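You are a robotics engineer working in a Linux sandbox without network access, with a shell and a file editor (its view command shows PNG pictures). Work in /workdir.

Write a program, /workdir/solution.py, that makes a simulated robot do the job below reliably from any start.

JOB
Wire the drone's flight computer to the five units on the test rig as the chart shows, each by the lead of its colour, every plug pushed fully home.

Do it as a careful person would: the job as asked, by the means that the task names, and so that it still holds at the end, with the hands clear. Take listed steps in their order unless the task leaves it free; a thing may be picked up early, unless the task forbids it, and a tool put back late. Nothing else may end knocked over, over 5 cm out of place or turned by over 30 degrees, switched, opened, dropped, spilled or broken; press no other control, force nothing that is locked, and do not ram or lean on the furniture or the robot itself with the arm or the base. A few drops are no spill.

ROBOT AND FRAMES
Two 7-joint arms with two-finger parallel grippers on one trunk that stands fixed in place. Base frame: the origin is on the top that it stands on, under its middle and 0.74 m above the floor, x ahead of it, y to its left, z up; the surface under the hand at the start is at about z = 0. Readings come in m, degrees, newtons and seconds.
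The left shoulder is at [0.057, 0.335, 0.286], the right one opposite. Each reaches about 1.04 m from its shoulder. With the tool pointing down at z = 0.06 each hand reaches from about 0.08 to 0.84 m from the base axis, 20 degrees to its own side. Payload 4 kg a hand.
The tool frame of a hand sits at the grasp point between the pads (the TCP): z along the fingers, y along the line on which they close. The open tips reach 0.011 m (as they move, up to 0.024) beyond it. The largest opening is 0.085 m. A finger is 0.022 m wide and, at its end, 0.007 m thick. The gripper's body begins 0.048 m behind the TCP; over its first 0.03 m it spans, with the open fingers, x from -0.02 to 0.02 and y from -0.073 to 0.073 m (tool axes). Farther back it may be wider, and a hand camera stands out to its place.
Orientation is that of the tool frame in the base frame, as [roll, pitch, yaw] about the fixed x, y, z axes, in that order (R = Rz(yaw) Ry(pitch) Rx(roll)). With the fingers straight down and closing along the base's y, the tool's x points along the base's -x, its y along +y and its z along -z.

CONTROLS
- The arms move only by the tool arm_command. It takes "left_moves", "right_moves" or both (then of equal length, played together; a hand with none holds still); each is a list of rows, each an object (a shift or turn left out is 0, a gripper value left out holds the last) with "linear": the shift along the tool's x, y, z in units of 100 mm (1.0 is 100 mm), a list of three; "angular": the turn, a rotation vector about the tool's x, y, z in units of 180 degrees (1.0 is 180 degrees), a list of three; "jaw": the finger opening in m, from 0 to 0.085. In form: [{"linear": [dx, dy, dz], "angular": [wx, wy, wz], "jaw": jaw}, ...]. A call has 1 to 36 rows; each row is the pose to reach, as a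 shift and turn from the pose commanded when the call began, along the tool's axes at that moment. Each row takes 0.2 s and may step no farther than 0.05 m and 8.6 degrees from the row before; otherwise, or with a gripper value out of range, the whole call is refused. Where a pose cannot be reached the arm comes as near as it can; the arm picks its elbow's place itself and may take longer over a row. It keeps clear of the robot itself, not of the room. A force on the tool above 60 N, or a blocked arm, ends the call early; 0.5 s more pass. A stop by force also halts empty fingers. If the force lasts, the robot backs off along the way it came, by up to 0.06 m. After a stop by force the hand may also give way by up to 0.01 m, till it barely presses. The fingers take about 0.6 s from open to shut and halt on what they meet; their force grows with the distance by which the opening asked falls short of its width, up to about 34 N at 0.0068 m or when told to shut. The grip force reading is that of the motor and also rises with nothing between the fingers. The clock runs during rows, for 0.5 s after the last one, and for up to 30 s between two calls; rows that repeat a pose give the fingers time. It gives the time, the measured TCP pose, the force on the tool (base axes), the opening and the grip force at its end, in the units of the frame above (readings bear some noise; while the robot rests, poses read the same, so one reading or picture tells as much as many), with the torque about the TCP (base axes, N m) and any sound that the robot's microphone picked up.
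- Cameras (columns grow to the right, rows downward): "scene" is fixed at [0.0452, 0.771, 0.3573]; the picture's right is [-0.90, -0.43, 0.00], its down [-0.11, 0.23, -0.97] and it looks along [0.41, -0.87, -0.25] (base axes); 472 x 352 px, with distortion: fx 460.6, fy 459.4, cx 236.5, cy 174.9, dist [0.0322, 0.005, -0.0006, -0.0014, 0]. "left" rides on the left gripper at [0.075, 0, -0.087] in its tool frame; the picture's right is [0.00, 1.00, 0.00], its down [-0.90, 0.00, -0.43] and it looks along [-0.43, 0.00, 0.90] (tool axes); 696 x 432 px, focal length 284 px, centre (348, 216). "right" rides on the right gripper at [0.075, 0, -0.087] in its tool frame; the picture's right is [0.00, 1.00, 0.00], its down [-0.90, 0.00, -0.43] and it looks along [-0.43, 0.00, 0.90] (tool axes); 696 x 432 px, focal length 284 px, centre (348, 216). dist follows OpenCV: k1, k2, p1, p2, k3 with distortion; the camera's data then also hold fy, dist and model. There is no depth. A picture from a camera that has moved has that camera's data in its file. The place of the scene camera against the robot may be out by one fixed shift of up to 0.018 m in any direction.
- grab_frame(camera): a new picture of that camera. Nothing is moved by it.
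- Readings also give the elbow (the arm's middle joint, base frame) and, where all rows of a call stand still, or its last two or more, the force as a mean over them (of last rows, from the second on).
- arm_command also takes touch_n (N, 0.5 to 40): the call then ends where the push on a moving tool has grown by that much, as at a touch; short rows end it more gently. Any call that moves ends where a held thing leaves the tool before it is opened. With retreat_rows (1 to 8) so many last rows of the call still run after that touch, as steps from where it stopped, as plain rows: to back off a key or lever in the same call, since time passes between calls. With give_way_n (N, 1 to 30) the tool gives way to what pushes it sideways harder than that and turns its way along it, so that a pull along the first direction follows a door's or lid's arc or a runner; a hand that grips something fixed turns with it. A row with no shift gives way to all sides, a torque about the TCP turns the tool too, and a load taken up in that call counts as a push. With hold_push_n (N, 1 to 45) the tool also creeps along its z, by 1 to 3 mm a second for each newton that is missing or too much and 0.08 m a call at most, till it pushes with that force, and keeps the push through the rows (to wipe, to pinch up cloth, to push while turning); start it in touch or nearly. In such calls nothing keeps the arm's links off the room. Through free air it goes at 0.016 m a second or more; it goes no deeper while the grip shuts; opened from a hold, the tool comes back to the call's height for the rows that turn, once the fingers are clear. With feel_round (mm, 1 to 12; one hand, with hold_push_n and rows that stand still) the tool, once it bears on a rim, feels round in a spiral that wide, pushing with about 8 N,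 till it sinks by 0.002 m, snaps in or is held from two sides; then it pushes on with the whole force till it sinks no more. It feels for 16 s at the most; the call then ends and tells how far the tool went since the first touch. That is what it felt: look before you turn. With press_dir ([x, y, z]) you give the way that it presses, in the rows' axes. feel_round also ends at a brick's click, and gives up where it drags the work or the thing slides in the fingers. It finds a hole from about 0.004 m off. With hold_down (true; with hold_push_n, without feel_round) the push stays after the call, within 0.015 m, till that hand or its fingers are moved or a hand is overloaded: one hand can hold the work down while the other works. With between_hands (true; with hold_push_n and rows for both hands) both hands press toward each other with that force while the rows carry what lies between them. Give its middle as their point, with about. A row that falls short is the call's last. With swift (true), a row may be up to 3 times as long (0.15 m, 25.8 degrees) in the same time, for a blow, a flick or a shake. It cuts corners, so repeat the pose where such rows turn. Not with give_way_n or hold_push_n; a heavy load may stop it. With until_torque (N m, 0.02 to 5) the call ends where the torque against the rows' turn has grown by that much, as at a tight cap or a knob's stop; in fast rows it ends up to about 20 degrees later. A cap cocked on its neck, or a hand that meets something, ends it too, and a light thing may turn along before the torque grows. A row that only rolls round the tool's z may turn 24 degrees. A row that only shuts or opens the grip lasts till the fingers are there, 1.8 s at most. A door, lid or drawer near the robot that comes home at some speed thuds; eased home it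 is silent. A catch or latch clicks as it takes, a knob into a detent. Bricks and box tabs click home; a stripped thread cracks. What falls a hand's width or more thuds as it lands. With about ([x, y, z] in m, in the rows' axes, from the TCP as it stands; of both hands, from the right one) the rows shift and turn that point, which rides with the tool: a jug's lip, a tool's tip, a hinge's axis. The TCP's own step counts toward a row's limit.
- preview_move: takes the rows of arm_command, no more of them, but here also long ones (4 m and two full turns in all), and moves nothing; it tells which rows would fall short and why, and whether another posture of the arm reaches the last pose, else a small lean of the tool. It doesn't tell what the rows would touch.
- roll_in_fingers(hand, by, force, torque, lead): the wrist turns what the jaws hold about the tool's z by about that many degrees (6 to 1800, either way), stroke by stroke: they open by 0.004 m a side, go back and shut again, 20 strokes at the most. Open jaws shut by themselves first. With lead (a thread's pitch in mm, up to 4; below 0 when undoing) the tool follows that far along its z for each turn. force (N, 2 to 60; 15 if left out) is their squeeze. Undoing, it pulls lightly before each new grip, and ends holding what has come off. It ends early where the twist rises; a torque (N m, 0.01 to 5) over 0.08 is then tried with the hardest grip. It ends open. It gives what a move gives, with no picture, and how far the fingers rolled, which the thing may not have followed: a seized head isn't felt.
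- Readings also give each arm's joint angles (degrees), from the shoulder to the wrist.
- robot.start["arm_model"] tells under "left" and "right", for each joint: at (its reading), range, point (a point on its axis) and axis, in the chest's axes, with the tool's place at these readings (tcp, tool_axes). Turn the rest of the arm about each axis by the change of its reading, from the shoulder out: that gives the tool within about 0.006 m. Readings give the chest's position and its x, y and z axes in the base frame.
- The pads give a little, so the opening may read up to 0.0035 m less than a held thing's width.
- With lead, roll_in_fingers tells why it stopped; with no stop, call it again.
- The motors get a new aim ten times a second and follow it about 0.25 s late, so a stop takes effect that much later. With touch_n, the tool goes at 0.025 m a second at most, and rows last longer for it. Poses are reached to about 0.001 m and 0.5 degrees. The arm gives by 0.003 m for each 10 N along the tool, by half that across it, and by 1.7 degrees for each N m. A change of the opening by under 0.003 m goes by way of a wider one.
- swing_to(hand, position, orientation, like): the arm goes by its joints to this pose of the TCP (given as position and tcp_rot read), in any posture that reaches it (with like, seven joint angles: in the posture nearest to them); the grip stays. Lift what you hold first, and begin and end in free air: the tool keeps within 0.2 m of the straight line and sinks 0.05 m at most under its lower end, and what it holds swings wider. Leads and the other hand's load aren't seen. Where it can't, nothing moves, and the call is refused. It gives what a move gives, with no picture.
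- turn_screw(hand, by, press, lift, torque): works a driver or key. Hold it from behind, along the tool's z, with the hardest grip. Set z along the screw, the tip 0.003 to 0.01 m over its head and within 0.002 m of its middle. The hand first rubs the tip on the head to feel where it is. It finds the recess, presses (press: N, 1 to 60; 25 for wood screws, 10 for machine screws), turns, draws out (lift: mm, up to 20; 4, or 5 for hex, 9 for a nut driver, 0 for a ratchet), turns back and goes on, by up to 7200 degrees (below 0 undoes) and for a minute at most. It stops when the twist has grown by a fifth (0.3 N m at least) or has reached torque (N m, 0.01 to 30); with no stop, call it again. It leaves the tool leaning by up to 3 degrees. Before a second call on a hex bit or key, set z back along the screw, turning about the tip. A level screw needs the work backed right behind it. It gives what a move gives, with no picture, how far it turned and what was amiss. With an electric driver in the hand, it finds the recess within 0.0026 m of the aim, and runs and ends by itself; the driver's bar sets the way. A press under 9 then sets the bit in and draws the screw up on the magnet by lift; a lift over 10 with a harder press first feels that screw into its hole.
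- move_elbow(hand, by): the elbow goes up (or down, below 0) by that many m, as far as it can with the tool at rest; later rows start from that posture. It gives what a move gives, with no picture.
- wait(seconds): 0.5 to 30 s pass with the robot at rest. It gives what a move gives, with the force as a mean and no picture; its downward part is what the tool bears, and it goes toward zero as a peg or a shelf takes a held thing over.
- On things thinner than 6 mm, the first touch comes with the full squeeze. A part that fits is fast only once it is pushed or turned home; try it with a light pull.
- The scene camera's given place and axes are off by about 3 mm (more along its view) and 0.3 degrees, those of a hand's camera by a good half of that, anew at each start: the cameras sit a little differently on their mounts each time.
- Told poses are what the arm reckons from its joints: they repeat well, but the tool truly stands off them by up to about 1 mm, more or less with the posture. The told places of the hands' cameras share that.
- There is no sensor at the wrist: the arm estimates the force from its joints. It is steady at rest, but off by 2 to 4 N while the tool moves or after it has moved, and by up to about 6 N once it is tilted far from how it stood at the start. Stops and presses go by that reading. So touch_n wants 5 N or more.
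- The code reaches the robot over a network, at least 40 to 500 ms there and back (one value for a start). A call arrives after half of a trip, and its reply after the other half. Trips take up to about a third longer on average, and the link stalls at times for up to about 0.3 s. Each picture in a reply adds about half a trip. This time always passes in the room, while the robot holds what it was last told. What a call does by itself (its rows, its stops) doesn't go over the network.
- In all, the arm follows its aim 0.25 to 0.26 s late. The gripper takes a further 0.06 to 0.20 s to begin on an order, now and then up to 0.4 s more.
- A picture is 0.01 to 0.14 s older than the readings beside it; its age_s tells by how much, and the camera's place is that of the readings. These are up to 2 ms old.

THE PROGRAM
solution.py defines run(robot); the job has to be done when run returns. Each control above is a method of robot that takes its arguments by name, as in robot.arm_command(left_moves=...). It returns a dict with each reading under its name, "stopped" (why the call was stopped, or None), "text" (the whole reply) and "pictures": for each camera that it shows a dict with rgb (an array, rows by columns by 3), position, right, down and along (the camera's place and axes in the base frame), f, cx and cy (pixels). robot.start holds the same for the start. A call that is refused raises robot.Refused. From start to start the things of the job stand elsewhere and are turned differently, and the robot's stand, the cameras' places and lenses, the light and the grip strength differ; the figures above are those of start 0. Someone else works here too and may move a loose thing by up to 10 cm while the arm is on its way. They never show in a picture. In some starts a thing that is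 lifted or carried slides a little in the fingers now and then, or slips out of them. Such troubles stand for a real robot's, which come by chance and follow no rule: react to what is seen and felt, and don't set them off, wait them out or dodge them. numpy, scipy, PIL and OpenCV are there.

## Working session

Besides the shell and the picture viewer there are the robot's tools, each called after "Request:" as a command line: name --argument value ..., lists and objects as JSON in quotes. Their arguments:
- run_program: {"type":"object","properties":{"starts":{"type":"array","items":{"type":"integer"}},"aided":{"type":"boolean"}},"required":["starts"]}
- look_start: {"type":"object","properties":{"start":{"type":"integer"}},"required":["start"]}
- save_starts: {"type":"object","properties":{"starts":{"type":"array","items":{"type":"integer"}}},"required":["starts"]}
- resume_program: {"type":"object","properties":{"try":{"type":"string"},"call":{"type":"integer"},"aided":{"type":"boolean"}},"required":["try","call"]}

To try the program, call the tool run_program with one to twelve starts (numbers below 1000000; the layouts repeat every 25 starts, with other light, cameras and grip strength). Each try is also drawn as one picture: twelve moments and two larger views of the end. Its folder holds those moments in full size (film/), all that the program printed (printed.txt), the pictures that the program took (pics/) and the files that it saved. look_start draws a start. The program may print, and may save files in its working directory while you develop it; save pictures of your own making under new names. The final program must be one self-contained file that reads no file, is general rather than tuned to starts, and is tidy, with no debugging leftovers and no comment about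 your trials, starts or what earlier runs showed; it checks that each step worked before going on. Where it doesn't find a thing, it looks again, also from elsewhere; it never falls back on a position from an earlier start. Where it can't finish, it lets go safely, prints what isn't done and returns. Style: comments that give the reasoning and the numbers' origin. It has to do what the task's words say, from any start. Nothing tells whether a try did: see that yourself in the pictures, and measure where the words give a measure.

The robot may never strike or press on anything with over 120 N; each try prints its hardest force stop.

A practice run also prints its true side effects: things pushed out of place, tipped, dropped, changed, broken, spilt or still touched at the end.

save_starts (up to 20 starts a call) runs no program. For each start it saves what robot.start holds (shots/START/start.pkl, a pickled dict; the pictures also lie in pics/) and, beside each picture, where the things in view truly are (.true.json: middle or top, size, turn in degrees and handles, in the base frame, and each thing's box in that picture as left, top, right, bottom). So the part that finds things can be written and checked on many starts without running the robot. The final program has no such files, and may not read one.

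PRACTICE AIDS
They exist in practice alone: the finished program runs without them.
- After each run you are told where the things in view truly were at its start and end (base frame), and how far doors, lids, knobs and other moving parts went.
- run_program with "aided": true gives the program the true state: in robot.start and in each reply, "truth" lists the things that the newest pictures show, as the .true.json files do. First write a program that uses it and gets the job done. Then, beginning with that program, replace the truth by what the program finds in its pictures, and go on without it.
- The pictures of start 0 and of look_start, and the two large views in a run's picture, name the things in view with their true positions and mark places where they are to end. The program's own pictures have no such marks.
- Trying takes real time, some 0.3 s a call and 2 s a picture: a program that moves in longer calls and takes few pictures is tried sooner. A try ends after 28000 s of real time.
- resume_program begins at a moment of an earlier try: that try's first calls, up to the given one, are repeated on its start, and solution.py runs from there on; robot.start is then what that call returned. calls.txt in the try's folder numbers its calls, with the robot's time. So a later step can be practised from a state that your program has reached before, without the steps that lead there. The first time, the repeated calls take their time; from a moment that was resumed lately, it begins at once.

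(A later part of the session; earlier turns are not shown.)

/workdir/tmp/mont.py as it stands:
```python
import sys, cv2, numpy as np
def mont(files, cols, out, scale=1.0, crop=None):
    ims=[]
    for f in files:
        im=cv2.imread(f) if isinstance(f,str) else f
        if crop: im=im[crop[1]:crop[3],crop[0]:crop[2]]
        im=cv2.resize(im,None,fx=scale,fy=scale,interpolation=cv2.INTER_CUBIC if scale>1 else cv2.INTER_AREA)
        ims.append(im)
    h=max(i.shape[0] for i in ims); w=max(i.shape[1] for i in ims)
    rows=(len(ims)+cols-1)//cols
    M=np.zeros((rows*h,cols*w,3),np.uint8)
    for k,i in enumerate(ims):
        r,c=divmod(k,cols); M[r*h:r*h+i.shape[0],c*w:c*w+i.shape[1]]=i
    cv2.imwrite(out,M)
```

View /workdir/tmp/m1.png

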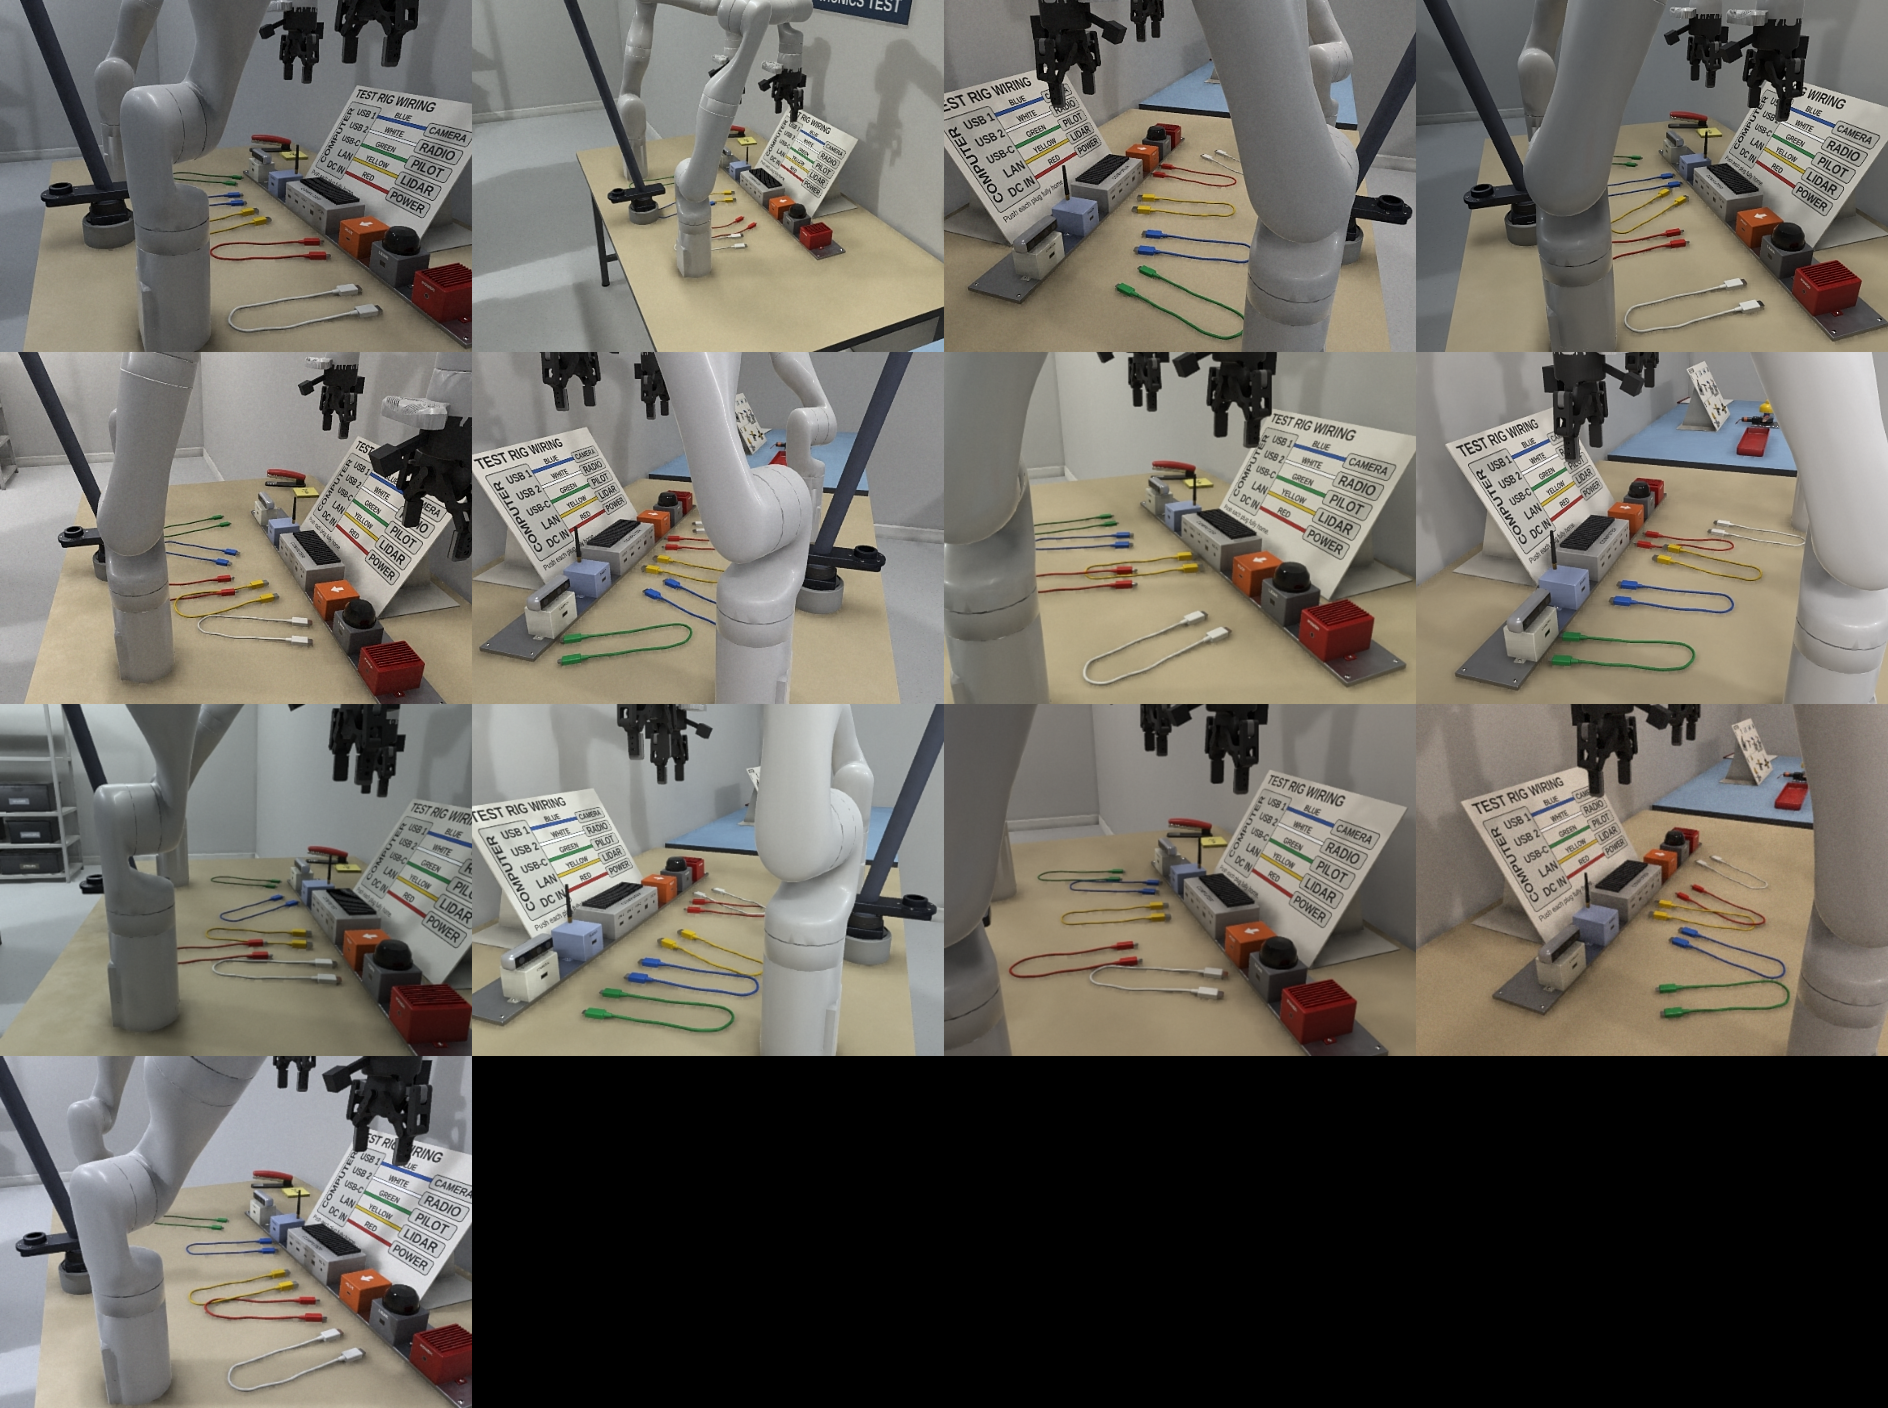

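View /workdir/tmp/m2.png

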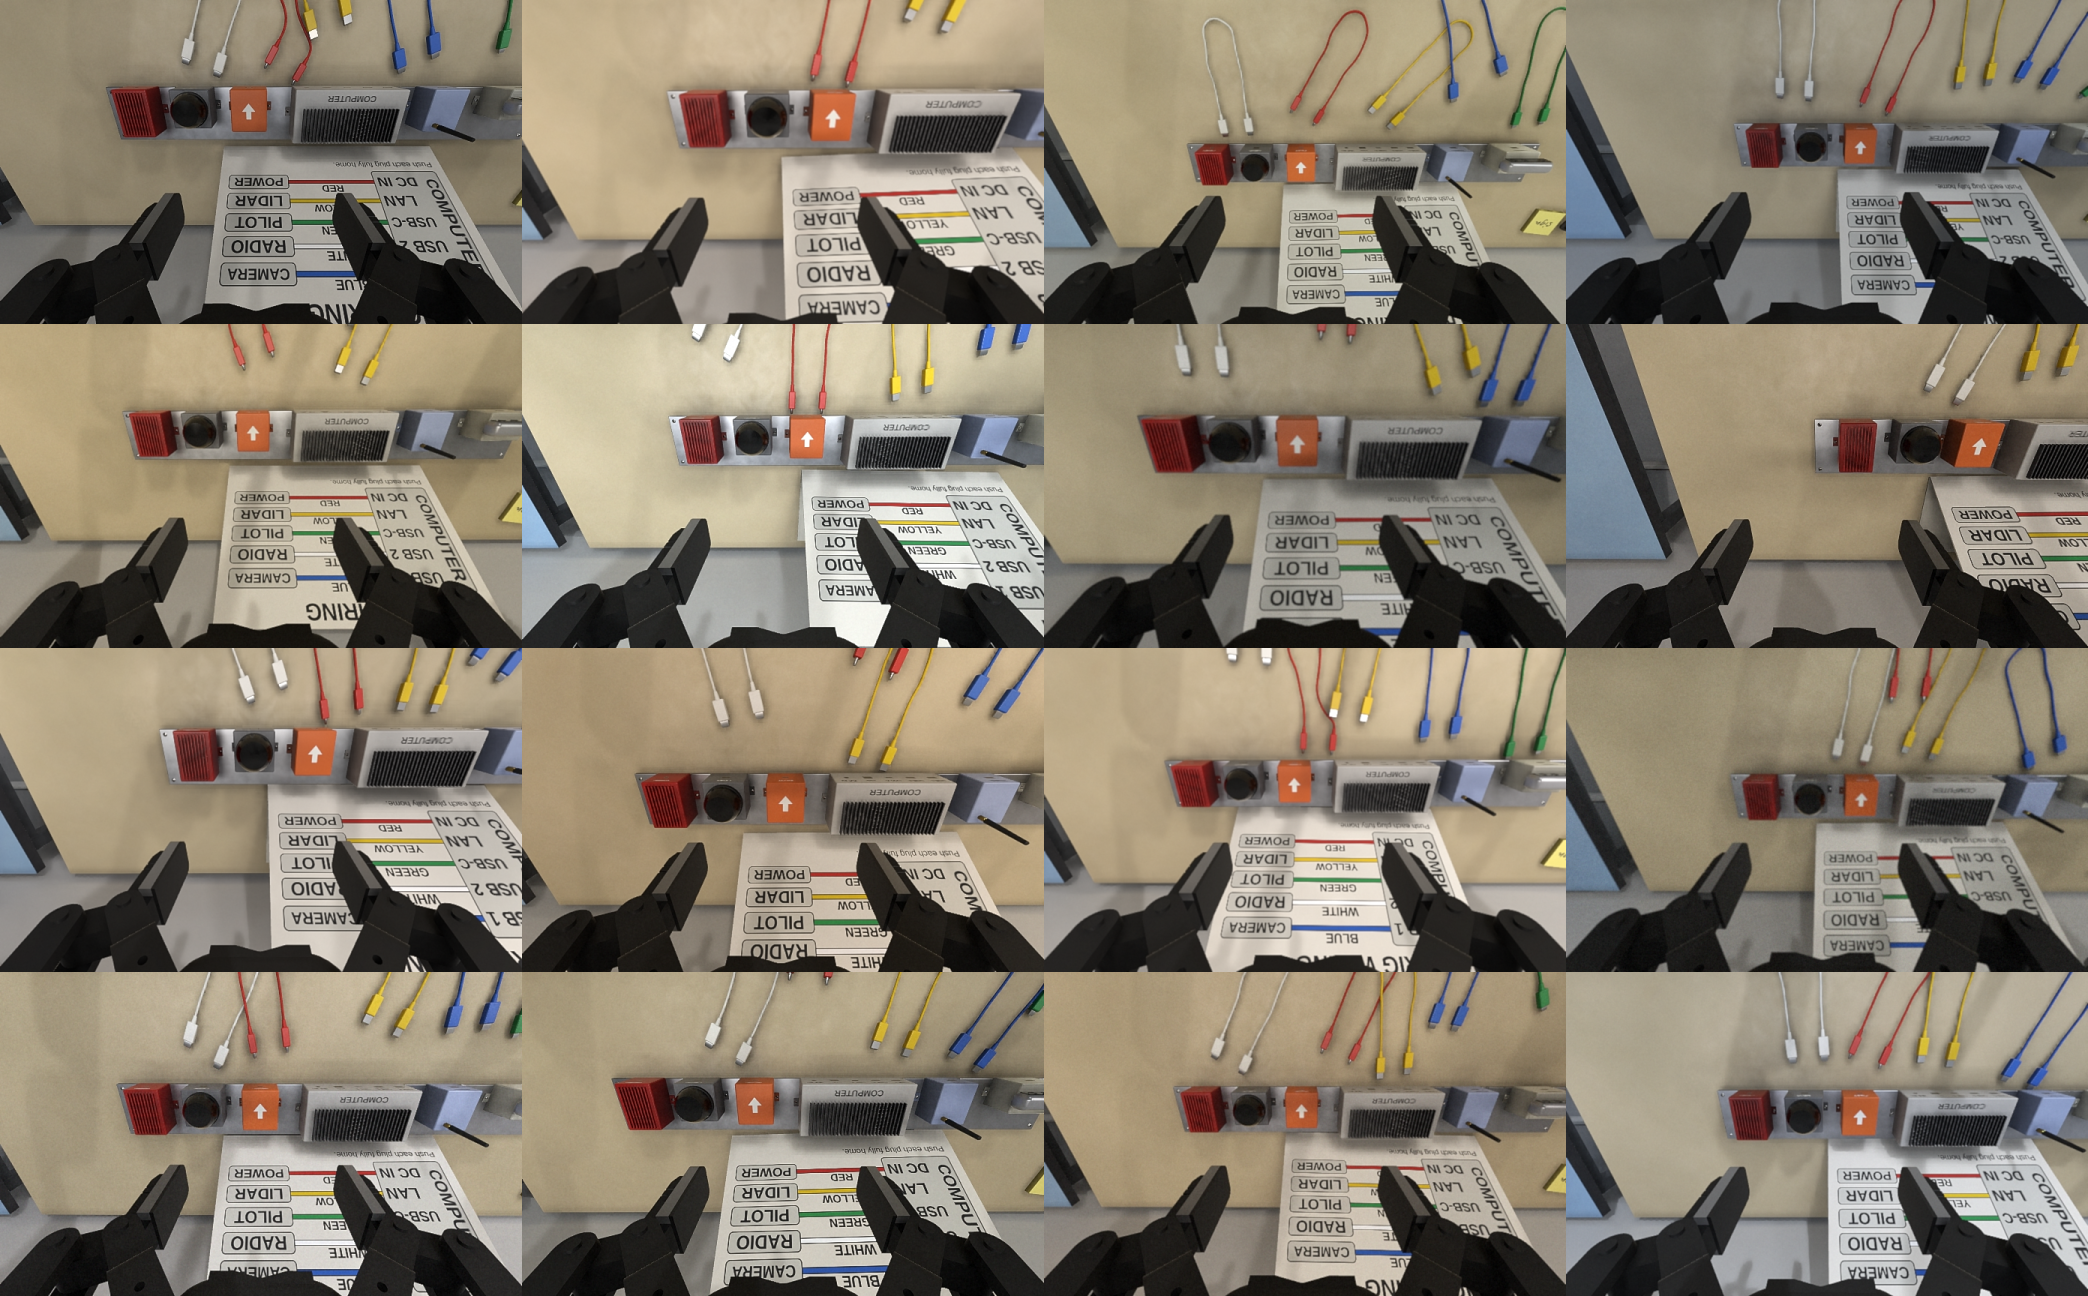

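```bash
cd /workdir; cat > base.py <<'E'
import numpy as np, cv2, pickle, time
from scipy.spatial.transform import Rotation as Rot

DOWN = np.array([[-1.,0,0],[0,1,0],[0,0,-1]])
def pose_R(yaw=0., lean=0., roll=0.):
    # lean>0: fingers point forward (+x)
    return (Rot.from_euler('z',yaw,degrees=True)*Rot.from_euler('x',roll,degrees=True)*Rot.from_euler('y',-lean,degrees=True)).as_matrix()@DOWN

class Arm:
    def __init__(s, robot, side):
        s.robot, s.side = robot, side
        s.take(robot.start)
    def take(s, r):
        s.r = r
        s.p = np.array(r[s.side+'_position']); s.R = Rot.from_euler('xyz', r[s.side+'_tcp_rot'], degrees=True).as_matrix()
        s.F = np.array(r[s.side+'_contact_force']); s.w = r[s.side+'_gripper_width']
    def go(s, p=None, R=None, jaw=None, step=0.04, turn=7., hold=0, **kw):
        p = s.p if p is None else np.array(p,float); R = s.R if R is None else R
        d = s.R.T@(p-s.p); w = Rot.from_matrix(s.R.T@R).as_rotvec(degrees=True)
        n = int(max(1,np.ceil(np.linalg.norm(d)/step), np.ceil(np.linalg.norm(w)/turn)))
        rows=[]
        for i in list(range(1,n+1))+[n]*hold:
            row={'linear':(d*i/n*10).tolist(),'angular':(w*i/n/180).tolist()}
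            if jaw is not None: row['jaw']=jaw
            rows.append(row)
        r = s.robot.arm_command(**{s.side+'_moves':rows}, **kw)
        s.take(r)
        return r
    def look(s):
        r = s.robot.grab_frame(camera=s.side)
        return r['pictures'][s.side]
E
cat base.py > solution.py; cat >> solution.py <<'E'
def run(robot):
    L=Arm(robot,'left'); R=Arm(robot,'right')
    r=L.go([0.3,0.4,0.35],pose_R())
    print(r.keys(), r['text'])
    print(r.get('pictures',{}).keys())
    for y in [-0.30,-0.2,-0.12,-0.02,0.1,0.2]:
        r=R.go([0.42,y,0.10],pose_R(0,0))
        p=R.look()
        print(R.p, R.r['right_tcp_rot'], R.r['clock'], R.r['right_joint angles'])
    r=robot.grab_frame(camera='right'); print(r.keys(), r['text'], r.get('truth'))
    for y in [0.2,0.1,-0.02,-0.12,-0.2,-0.3]:
        r=R.go([0.41,y,0.045],pose_R(0,35))
        p=R.look()
        print(R.p, R.r['right_tcp_rot'], R.r['clock'], R.r['right_joint angles'])
E
```

```text
(no output)
```

Request:
run_program --starts '[0]' --aided true

```text
start 0: the program ran to its end; ended at 26 s after 26 calls; force stops 0; side effects: none; picture: runs/004_start0/film.png
truly, at the start (base frame, m): blue lead middle [0.244, 0.122, 0.004]; blue plug middle [0.367, 0.095, 0.005], turned -110.0 degrees; blue plug middle [0.331, 0.062, 0.005], turned -104.0 degrees; white lead middle [0.303, -0.273, 0.003]; white plug middle [0.419, -0.249, 0.005], turned -92.0 degrees; white plug middle [0.417, -0.305, 0.005], turned -92.0 degrees; green lead middle [0.236, 0.185, 0.002]; green plug middle [0.326, 0.258, 0.005], turned -63.0 degrees; green plug middle [0.35, 0.208, 0.005], turned -68.0 degrees; yellow lead middle [0.296, -0.064, 0.003]; yellow plug middle [0.406, -0.017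, 0.007], turned -80.0 degrees; yellow plug middle [0.416, -0.072, 0.007], turned -80.0 degrees; red lead middle [0.226, -0.143, 0.003]; red plug middle [0.344, -0.146, 0.006], turned -105.0 degrees; red plug middle [0.329, -0.2, 0.006], turned -105.0 degrees; wiring chart middle [0.664, -0.02, 0.133], turned -90.0 degrees
truly, at the end (base frame, m): blue lead middle [0.244, 0.122, 0.004]; blue plug middle [0.367, 0.095, 0.005], turned -110.0 degrees; blue plug middle [0.331, 0.062, 0.005], turned -104.0 degrees; white lead middle [0.303, -0.273, 0.003]; white plug middle [0.419, -0.249, 0.005], turned -92.0 degrees; white plug middle [0.417, -0.305, 0.005], turned -92.0 degrees; green lead middle [0.236, 0.185, 0.002]; green plug middle [0.326, 0.258, 0.005], turned -63.0 degrees; green plug middle [0.35, 0.208, 0.005], turned -68.0 degrees; yellow lead middle [0.296, -0.064, 0.003]; yellow plug middle [0.406, -0.017, 0.007], turned -80.0 degrees; yellow plug middle [0.416, -0.072, 0.007], turned -80.0 degrees; red lead middle [0.226, -0.143, 0.003]; red plug middle [0.344, -0.146, 0.006], turned -105.0 degrees; red plug middle [0.329, -0.2, 0.006], turned -105.0 degrees; wiring chart middle [0.664, -0.02, 0.133], turned -90.0 degrees
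-0.248, 0.005], [0.234, -0.248, 0.002], [0.228, -0.289, 0.002], [0.394, -0.304, 0.005]], 'top_z': 0.005}, {'name': 'white plug', 'centre': [0.419, -0.249, 0.005], 'size': [0.017, 0.01, 0.05], 'yaw': -92.0, 'tilt': 90, 'foot_top_z': [0.0, 0.01]}, {'name': 'white plug', 'centre': [0.417, -0.305, 0.005], 'size': [0.017, 0.01, 0.05], 'yaw': -92.0, 'tilt': 90, 'foot_top_z': [0.0, 0.01]}, {'name': 'green lead', 'centre': [0.236, 0.185, 0.002], 'corners': [[0.308, 0.249, 0.005], [0.166, 0.174, 0.002], [0.178, 0.134, 0.002], [0.33, 0.201, 0.005]], 'top_z': 0.005}, {'name': 'green plug', 'centre': [0.326, 0.258, 0.005], 'size': [0.014, 0.009, 0.046], 'yaw': -63.0, 'tilt': 90, 'foot_top_z': [0.0, 0.009]}, {'name': 'green plug', 'centre': [0.35, 0.208, 0.005], 'size': [0.014, 0.009, 0.046], 'yaw': -68.0, 'tilt': 90, 'foot_top_z': [0.0, 0.009]}, {'name': 'yellow lead', 'centre': [0.296, -0.064, 0.003], 'corners': [[0.383, -0.021, 0.007], [0.22, -0.056, 0.002], [0.227, -0.097, 0.002], [0.392, -0.076, 0.007]], 'top_z': 0.007}, {'name': 'yellow plug', 'centre': [0.406, -0.017, 0.007], 'size': [0.015, 0.013, 0.052], 'yaw': -80.0, 'tilt': 90, 'foot_top_z': [0.0, 0.013]}, {'name': 'yellow plug', 'centre': [0.416, -0.072, 0.007], 'size': [0.015, 0.013, 0.052], 'yaw': -80.0, 'tilt': 90, 'foot_top_z': [0.0, 0.013]}, {'name': 'red lead', 'centre': [0.226, -0.143, 0.003], 'corners': [[0.166, -0.106, 0.002], [0.152, -0.145, 0.002], [0.306, -0.194, 0.006], [0.321, -0.14, 0.006]], 'top_z': 0.006}, {'name': 'red plug', 'centre': [0.344, -0.146, 0.006], 'size': [0.012, 0.012, 0.05], 'yaw': -105.0, 'tilt': 90, 'foot_top_z': [0.0, 0.012]}, {'name': 'red plug', 'centre': [0.329, -0.2, 0.006], 'size': [0.012, 0.012, 0.05], 'yaw': -105.0, 'tilt': 90, 'foot_top_z': [0.0, 0.012]}, {'name': 'wiring chart',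 'centre': [0.664, -0.02, 0.133], 'size': [0.42, 0.193, 0.265], 'yaw': -90.0, 'tilt': 0, 'foot_top_z': [0.0, 0.265]}]
[0.4103 0.2    0.0462] [179.9, 34.9, 179.9] 15.7 [59.3, 57.4, -23.0, 81.7, 70.5, 56.3, 60.3]
[0.41   0.0991 0.0459] [179.9, 35.1, 179.9] 17.3 [55.4, 49.2, -19.4, 103.1, 79.3, 47.3, 46.8]
[ 0.4103 -0.018   0.043 ] [179.9, 35.2, 180.0] 19.6 [49.1, 43.2, -16.4, 123.8, 98.4, 41.3, 27.5]
[ 0.4098 -0.1199  0.0466] [-180.0, 34.8, -179.9] 21.4 [37.9, 40.2, -16.7, 139.1, 119.8, 42.5, 12.3]
[ 0.4102 -0.168   0.0453] [-179.8, 35.1, 180.0] 23.5 [16.5, 46.9, -37.4, 145.0, 122.5, 59.0, 17.2]
[ 0.41   -0.1703  0.045 ] [-179.8, 35.1, 180.0] 25.3 [8.1, 53.6, -50.5, 145.1, 118.8, 69.6, 23.6]
```

```bash
cd /workdir; ls runs/004_start0 runs/004_start0/pics; head -c 2500 runs/004_start0/printed.txt; echo; cat runs/004_start0/calls.txt | cut -c1-200 | head -30
```

```text
runs/004_start0:
calls.txt
film
film.png
pics
printed.txt
solution.py

runs/004_start0/pics:
000_left.json
000_left.png
000_right.json
000_right.png
000_scene.json
000_scene.png
003_right.json
003_right.png
006_right.json
006_right.png
008_right.json
008_right.png
010_right.json
010_right.png
012_right.json
012_right.png
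015_right.json
015_right.png
016_right.json
016_right.png
018_right.json
018_right.png
020_right.json
020_right.png
023_right.json
023_right.png
025_right.json
025_right.png
027_right.json
027_right.png
030_right.json
030_right.png
dict_keys(['stopped', 'text', 'clock', 'left_position', 'left_tcp_rot', 'left_contact_force', 'left_torque', 'left_gripper_width', 'left_finger_force', 'left_joint angles', 'left_elbow', 'right_position', 'right_tcp_rot', 'right_contact_force', 'right_torque', 'right_gripper_width', 'right_finger_force', 'right_joint angles', 'right_elbow', "left joints allow a turn about the tool's z of", 'chest position', 'chest axes', 'truth', 'pictures']) clock: 2.1
left_position: [0.2994, 0.4, 0.3504]
left_tcp_rot: [-179.8, 0.2, -180.0]
left_contact_force: [0.0, 0.2, -0.2]
left_torque: [-0.01, -0.11, -0.13]
left_gripper_width: 0.0853
left_finger_force: 0.0
left_joint angles: [-94.6, 33.8, -120.4, 104.9, 28.6, 93.1, 151.2]
left_elbow: [0.0271, 0.5579, 0.6389]
right_position: [0.4077, -0.2122, 0.3796]
right_tcp_rot: [-180.0, 0.0, 179.9]
right_contact_force: [-0.1, 0.2, 0.2]
right_torque: [-0.12, -0.14, -0.06]
right_gripper_width: 0.0853
right_finger_force: 0.0
right_joint angles: [-34.5, 20.1, -75.1, 83.8, 19.4, 90.7, 140.5]
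right_elbow: [0.169, -0.417, 0.6829]
left joints allow a turn about the tool's z of: [60.0, -360.0]
chest position: [-0.0001, 0.0001, 0.2859]
chest axes: [[1.0, 0.0001, 0.0], [-0.0001, 1.0, 0.0], [0.0, 0.0, 1.0]]
dict_keys([])
[ 0.4198 -0.2996  0.0994] [-180.0, 0.0, 179.9] 4.6 [-33.5, 38.3, -55.6, 118.1, 44.1, 47.2, 131.3]
[ 0.4202 -0.2013  0.1006] [-180.0, 0.1, 179.9] 6.9 [-16.7, 39.4, -53.7, 114.3, 42.9, 48.6, 118.6]
[ 0.4198 -0.119   0.1004] [-179.9, 0.0, -179.7] 8.5 [-3.2, 42.1, -51.8, 107.8, 42.3, 51.7, 110.8]
[ 0.4199 -0.0198  0.0993] [-179.9, -0.2, 179.8] 10.0 [11.3, 47.0, -49.5, 96.1, 41.3, 57.2, 104.3]
[0.4198 0.0993 0.101 ] [180.0, 0.1, -179.7] 11.6 [26.7, 54.2, -47.1, 77.2, 40.7, 65.8, 102.0]
[0.4198 0.2001 0.0996] [179.9, -0.1, 179.9] 13.1 [39.6, 62.7, -44.8, 54.5, 40.2, 75.6, 104.0]
dict_keys(['stopped', 'text', 'taken', 'truth', 'pictures']) taken [{'name': 'blue lead', 'centre': [0.244, 0.122, 0.004], 'corners': [[0.19, 0.173, 0.007], [0.169, 0.137, 0.006], [0.309, 0.068, 0.005], [0.346, 0.102, 0.005]], 'top_z': 0.007}, {'name': 'blue plug', 'centre': [0.367, 0.095, 0.005], 'size': [0.017, 0.01, 0.05], 'yaw': -110.0, 'tilt': 90, 'foot_top_z': [0.0, 0.01]}, {'name': 'blue plug', 'centre': [0.331, 0.062, 0.005], 'size': [0.017, 0.01, 0.05], 'yaw': -104.0, 'tilt': 90, 'foot_top_z': [0.0, 0.01]}, {'name': 'white lead', 'centre': [0.303, -0.273, 0.003], 'corners': [[0.396, -0.248, 0.005], [0.234, -0.248, 0.002], [0.228, -0.289, 0.002], [0.
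1 2.1 s arm_command
2 4.6 s arm_command
3 4.8 s grab_frame
4 6.9 s arm_command
5 7.1 s grab_frame
6 8.5 s arm_command
7 8.7 s grab_frame
8 10.0 s arm_command
9 10.2 s grab_frame
10 11.6 s arm_command
11 11.7 s grab_frame
12 13.1 s arm_command
13 13.3 s grab_frame
14 13.6 s grab_frame
15 15.7 s arm_command
16 15.9 s grab_frame
17 17.3 s arm_command
18 17.5 s grab_frame
19 19.6 s arm_command
20 19.8 s grab_frame
21 21.4 s arm_command
22 21.6 s grab_frame
23 23.5 s arm_command
24 23.7 s grab_frame
25 25.3 s arm_command
26 25.5 s grab_frame
```

View /workdir/runs/004_start0/film.png

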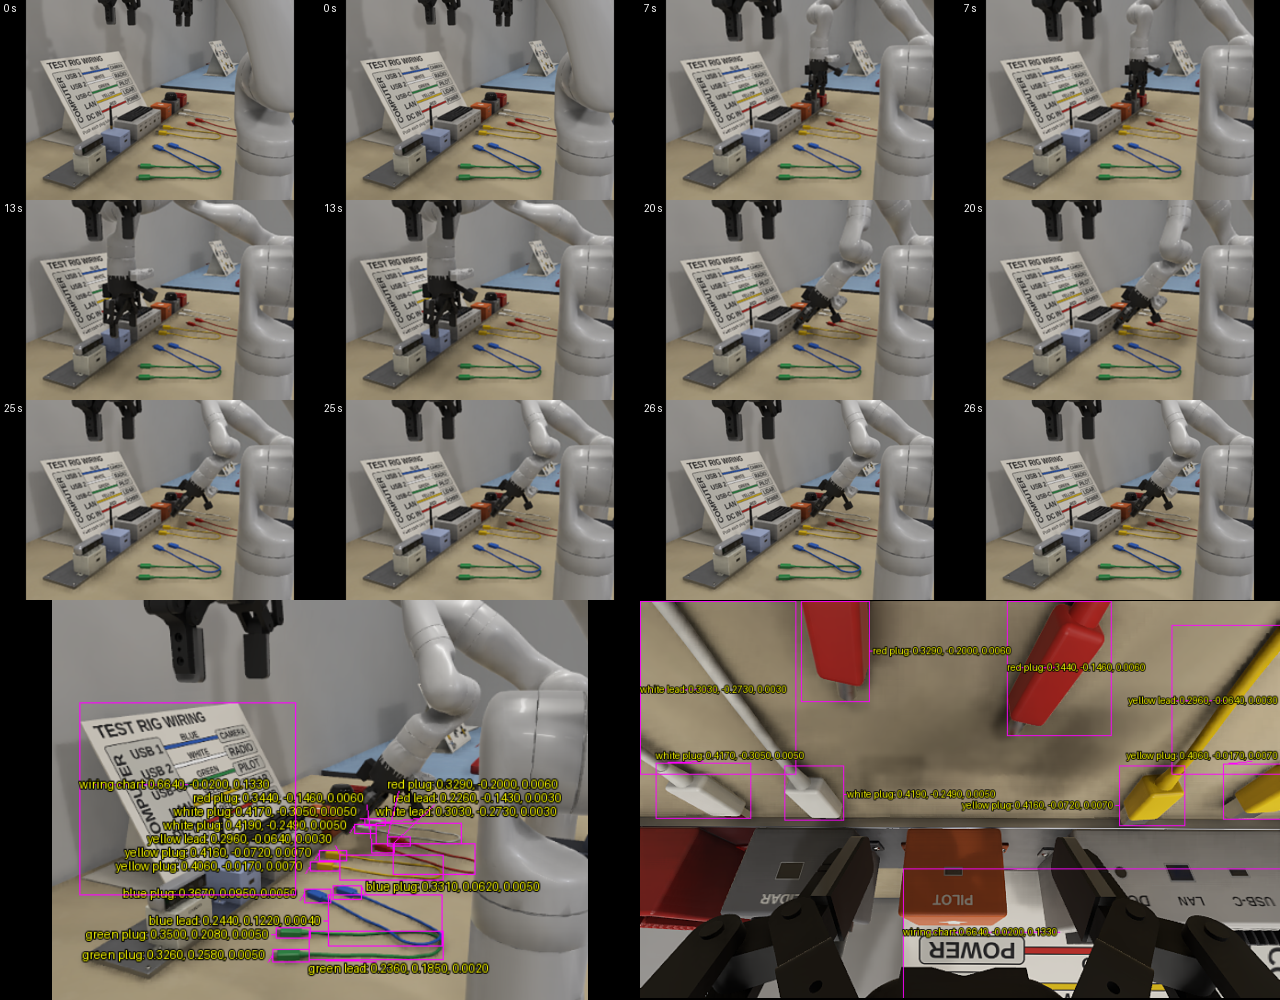

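```bash
cd /workdir/tmp; python3 -c "
from mont import *
d='../runs/004_start0/pics/'
mont([cv2.imread(d+f'{i:03d}_right.png')[::-1,::-1] for i in [3,6,8,10,12,15]],3,'m1.png')
mont([cv2.imread(d+f'{i:03d}_right.png')[::-1,::-1] for i in [18,20,23,25,27,30]],3,'m2.png')
"
```

```text
(no output)
```

View /workdir/tmp/m1.png

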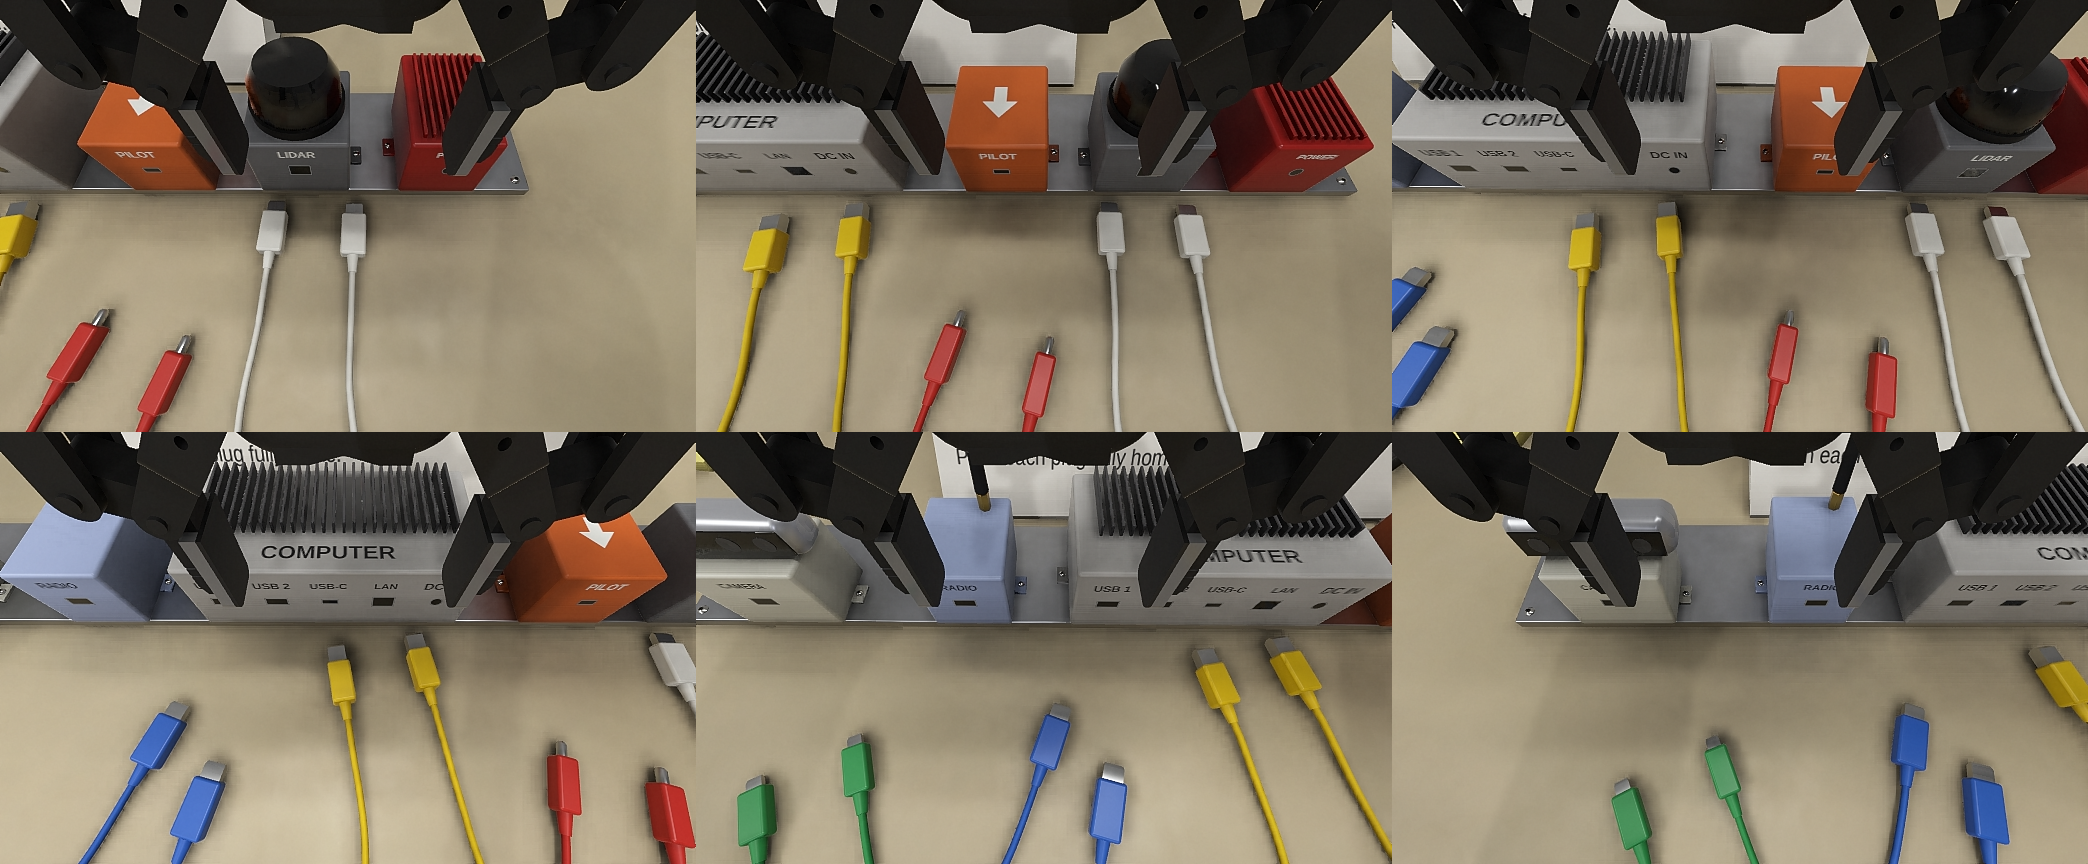

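View /workdir/tmp/m2.png

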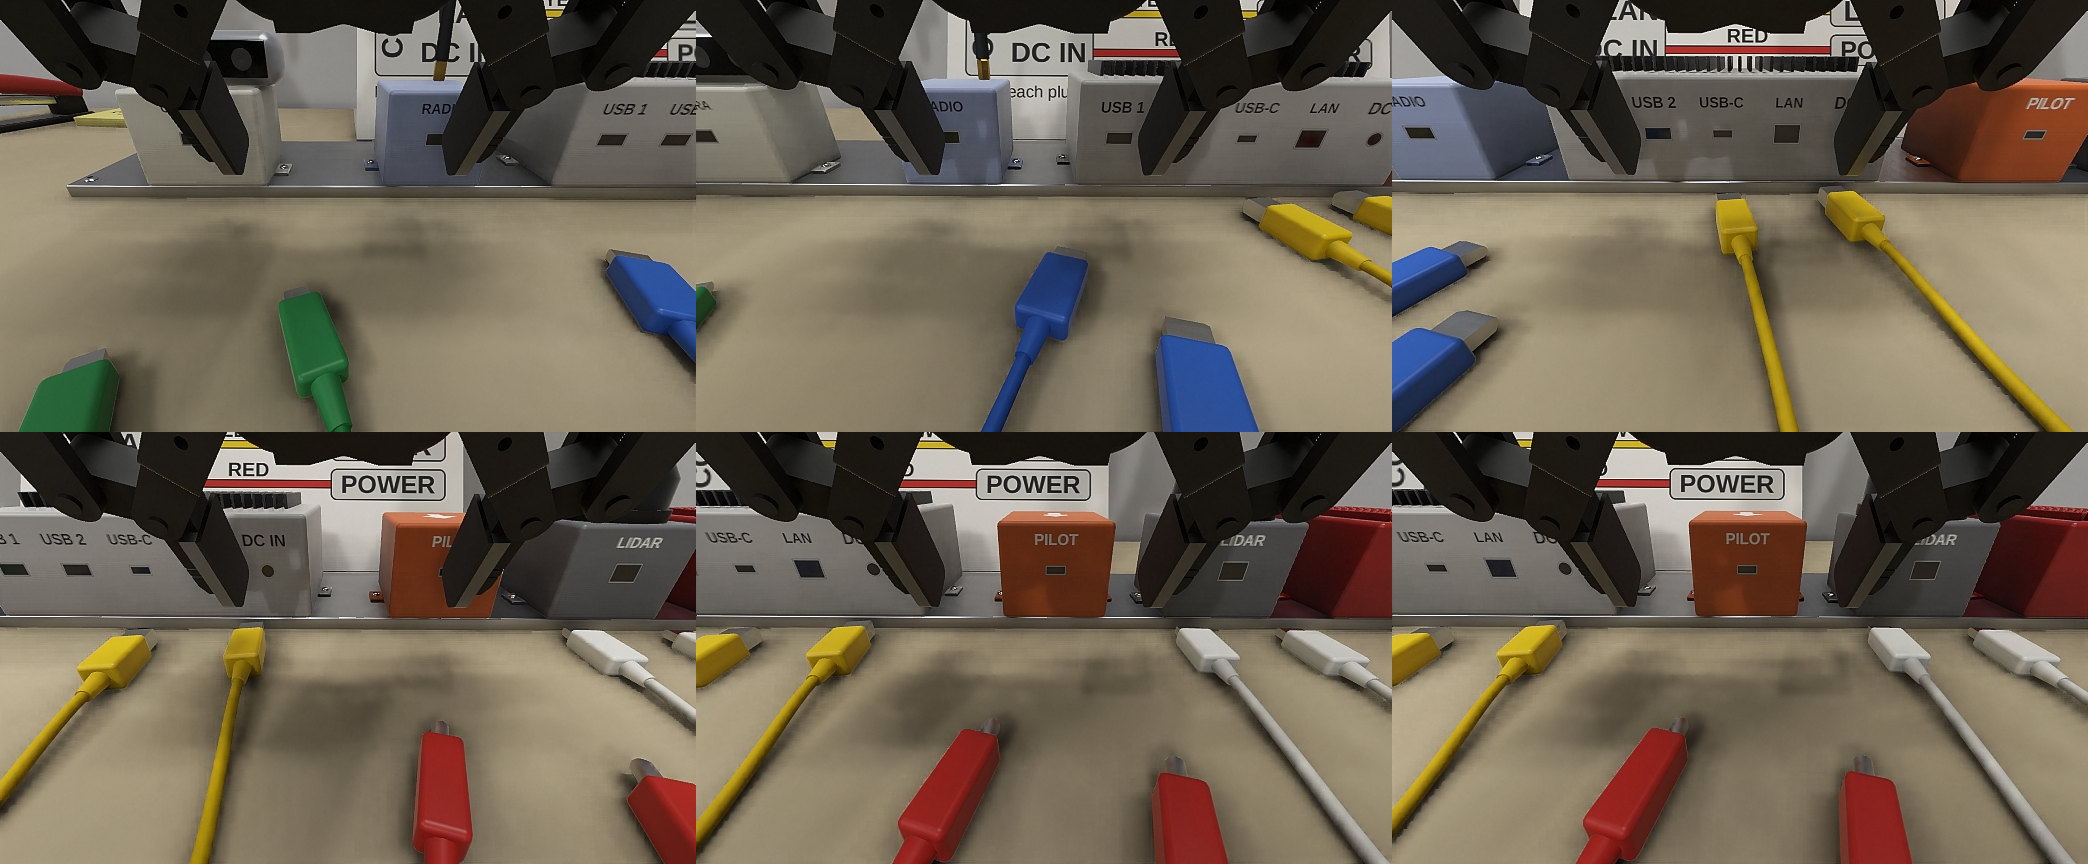

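```bash
cd /workdir/tmp; cat > geo.py <<'E'
import json, cv2, numpy as np
def load(path):
    c=json.load(open(path+'.json'))
    for k in ['position','right','down','along']: c[k]=np.array(c[k])
    c['rgb']=cv2.imread(path+'.png')[:,:,::-1].copy()
    return c
def proj(c,P):
    d=np.asarray(P,float)-c['position']; z=d@c['along']
    return np.stack([c['cx']+c['f']*(d@c['right'])/z, c['cy']+c['f']*(d@c['down'])/z],-1)
def ray(c,u,v):
    return c['along']+c['right']*(u-c['cx'])/c['f']+c['down']*(v-c['cy'])/c['f']
def tri(obs):
    A=np.zeros((3,3));b=np.zeros(3)
    for c,u,v in obs:
        d=ray(c,u,v); d/=np.linalg.norm(d); M=np.eye(3)-np.outer(d,d); A+=M;b+=M@c['position']
    P=np.linalg.solve(A,b)
    return P,[np.round(proj(c,P)-[u,v],2) for c,u,v in obs]
def rect(c,O,U,V,w,h,off=-0.5):
    j,i=np.meshgrid(np.arange(w),np.arange(h))
    P=np.array(O)+j[...,None]*np.array(U)+i[...,None]*np.array(V)
    uv=proj(c,P).astype(np.float32)+off
    return cv2.remap(c['rgb'],uv[...,0],uv[...,1],cv2.INTER_CUBIC)
E
python3 -c "
from geo import *
from mont import *
d='../runs/004_start0/pics/'
C={i:load(d+f'{i:03d}_right') for i in [3,6,8,10,12,15,18,20,23,25,27,30]}
def f(u,v): return 696-u,432-v
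print(tri([(C[23],*f(1722-1392+.5,133.5)),(C[20],*f(1247-696,139)),(C[25],*f(141,570-432)),(C[10],*f(330,602-432))]))
print(tri([(C[23],*f(2035-1392,135)),(C[27],*f(1056-696,570-432)),(C[6],*f(1001-696,172)),(C[3],*f(152,171))]))
ims=[rect(C[i],[0.4565,0.30,0.07],[0,-0.00033,0],[0,0,-0.00033],2060,220)[:,:,::-1] for i in [18,20,23,25,27]]
mont(ims,1,'m1.png')
"
```

```text
(array([ 0.44957883, -0.00866582,  0.03487464]), [array([ 0.33, -0.83]), array([-1.17,  1.39]), array([ 0.79, -1.64]), array([-0.38,  1.17])])
(array([ 0.44897237, -0.17369208,  0.03468491]), [array([-1.46,  0.64]), array([ 0.65, -1.59]), array([-0.25,  0.32]), array([0.44, 0.61])])
```

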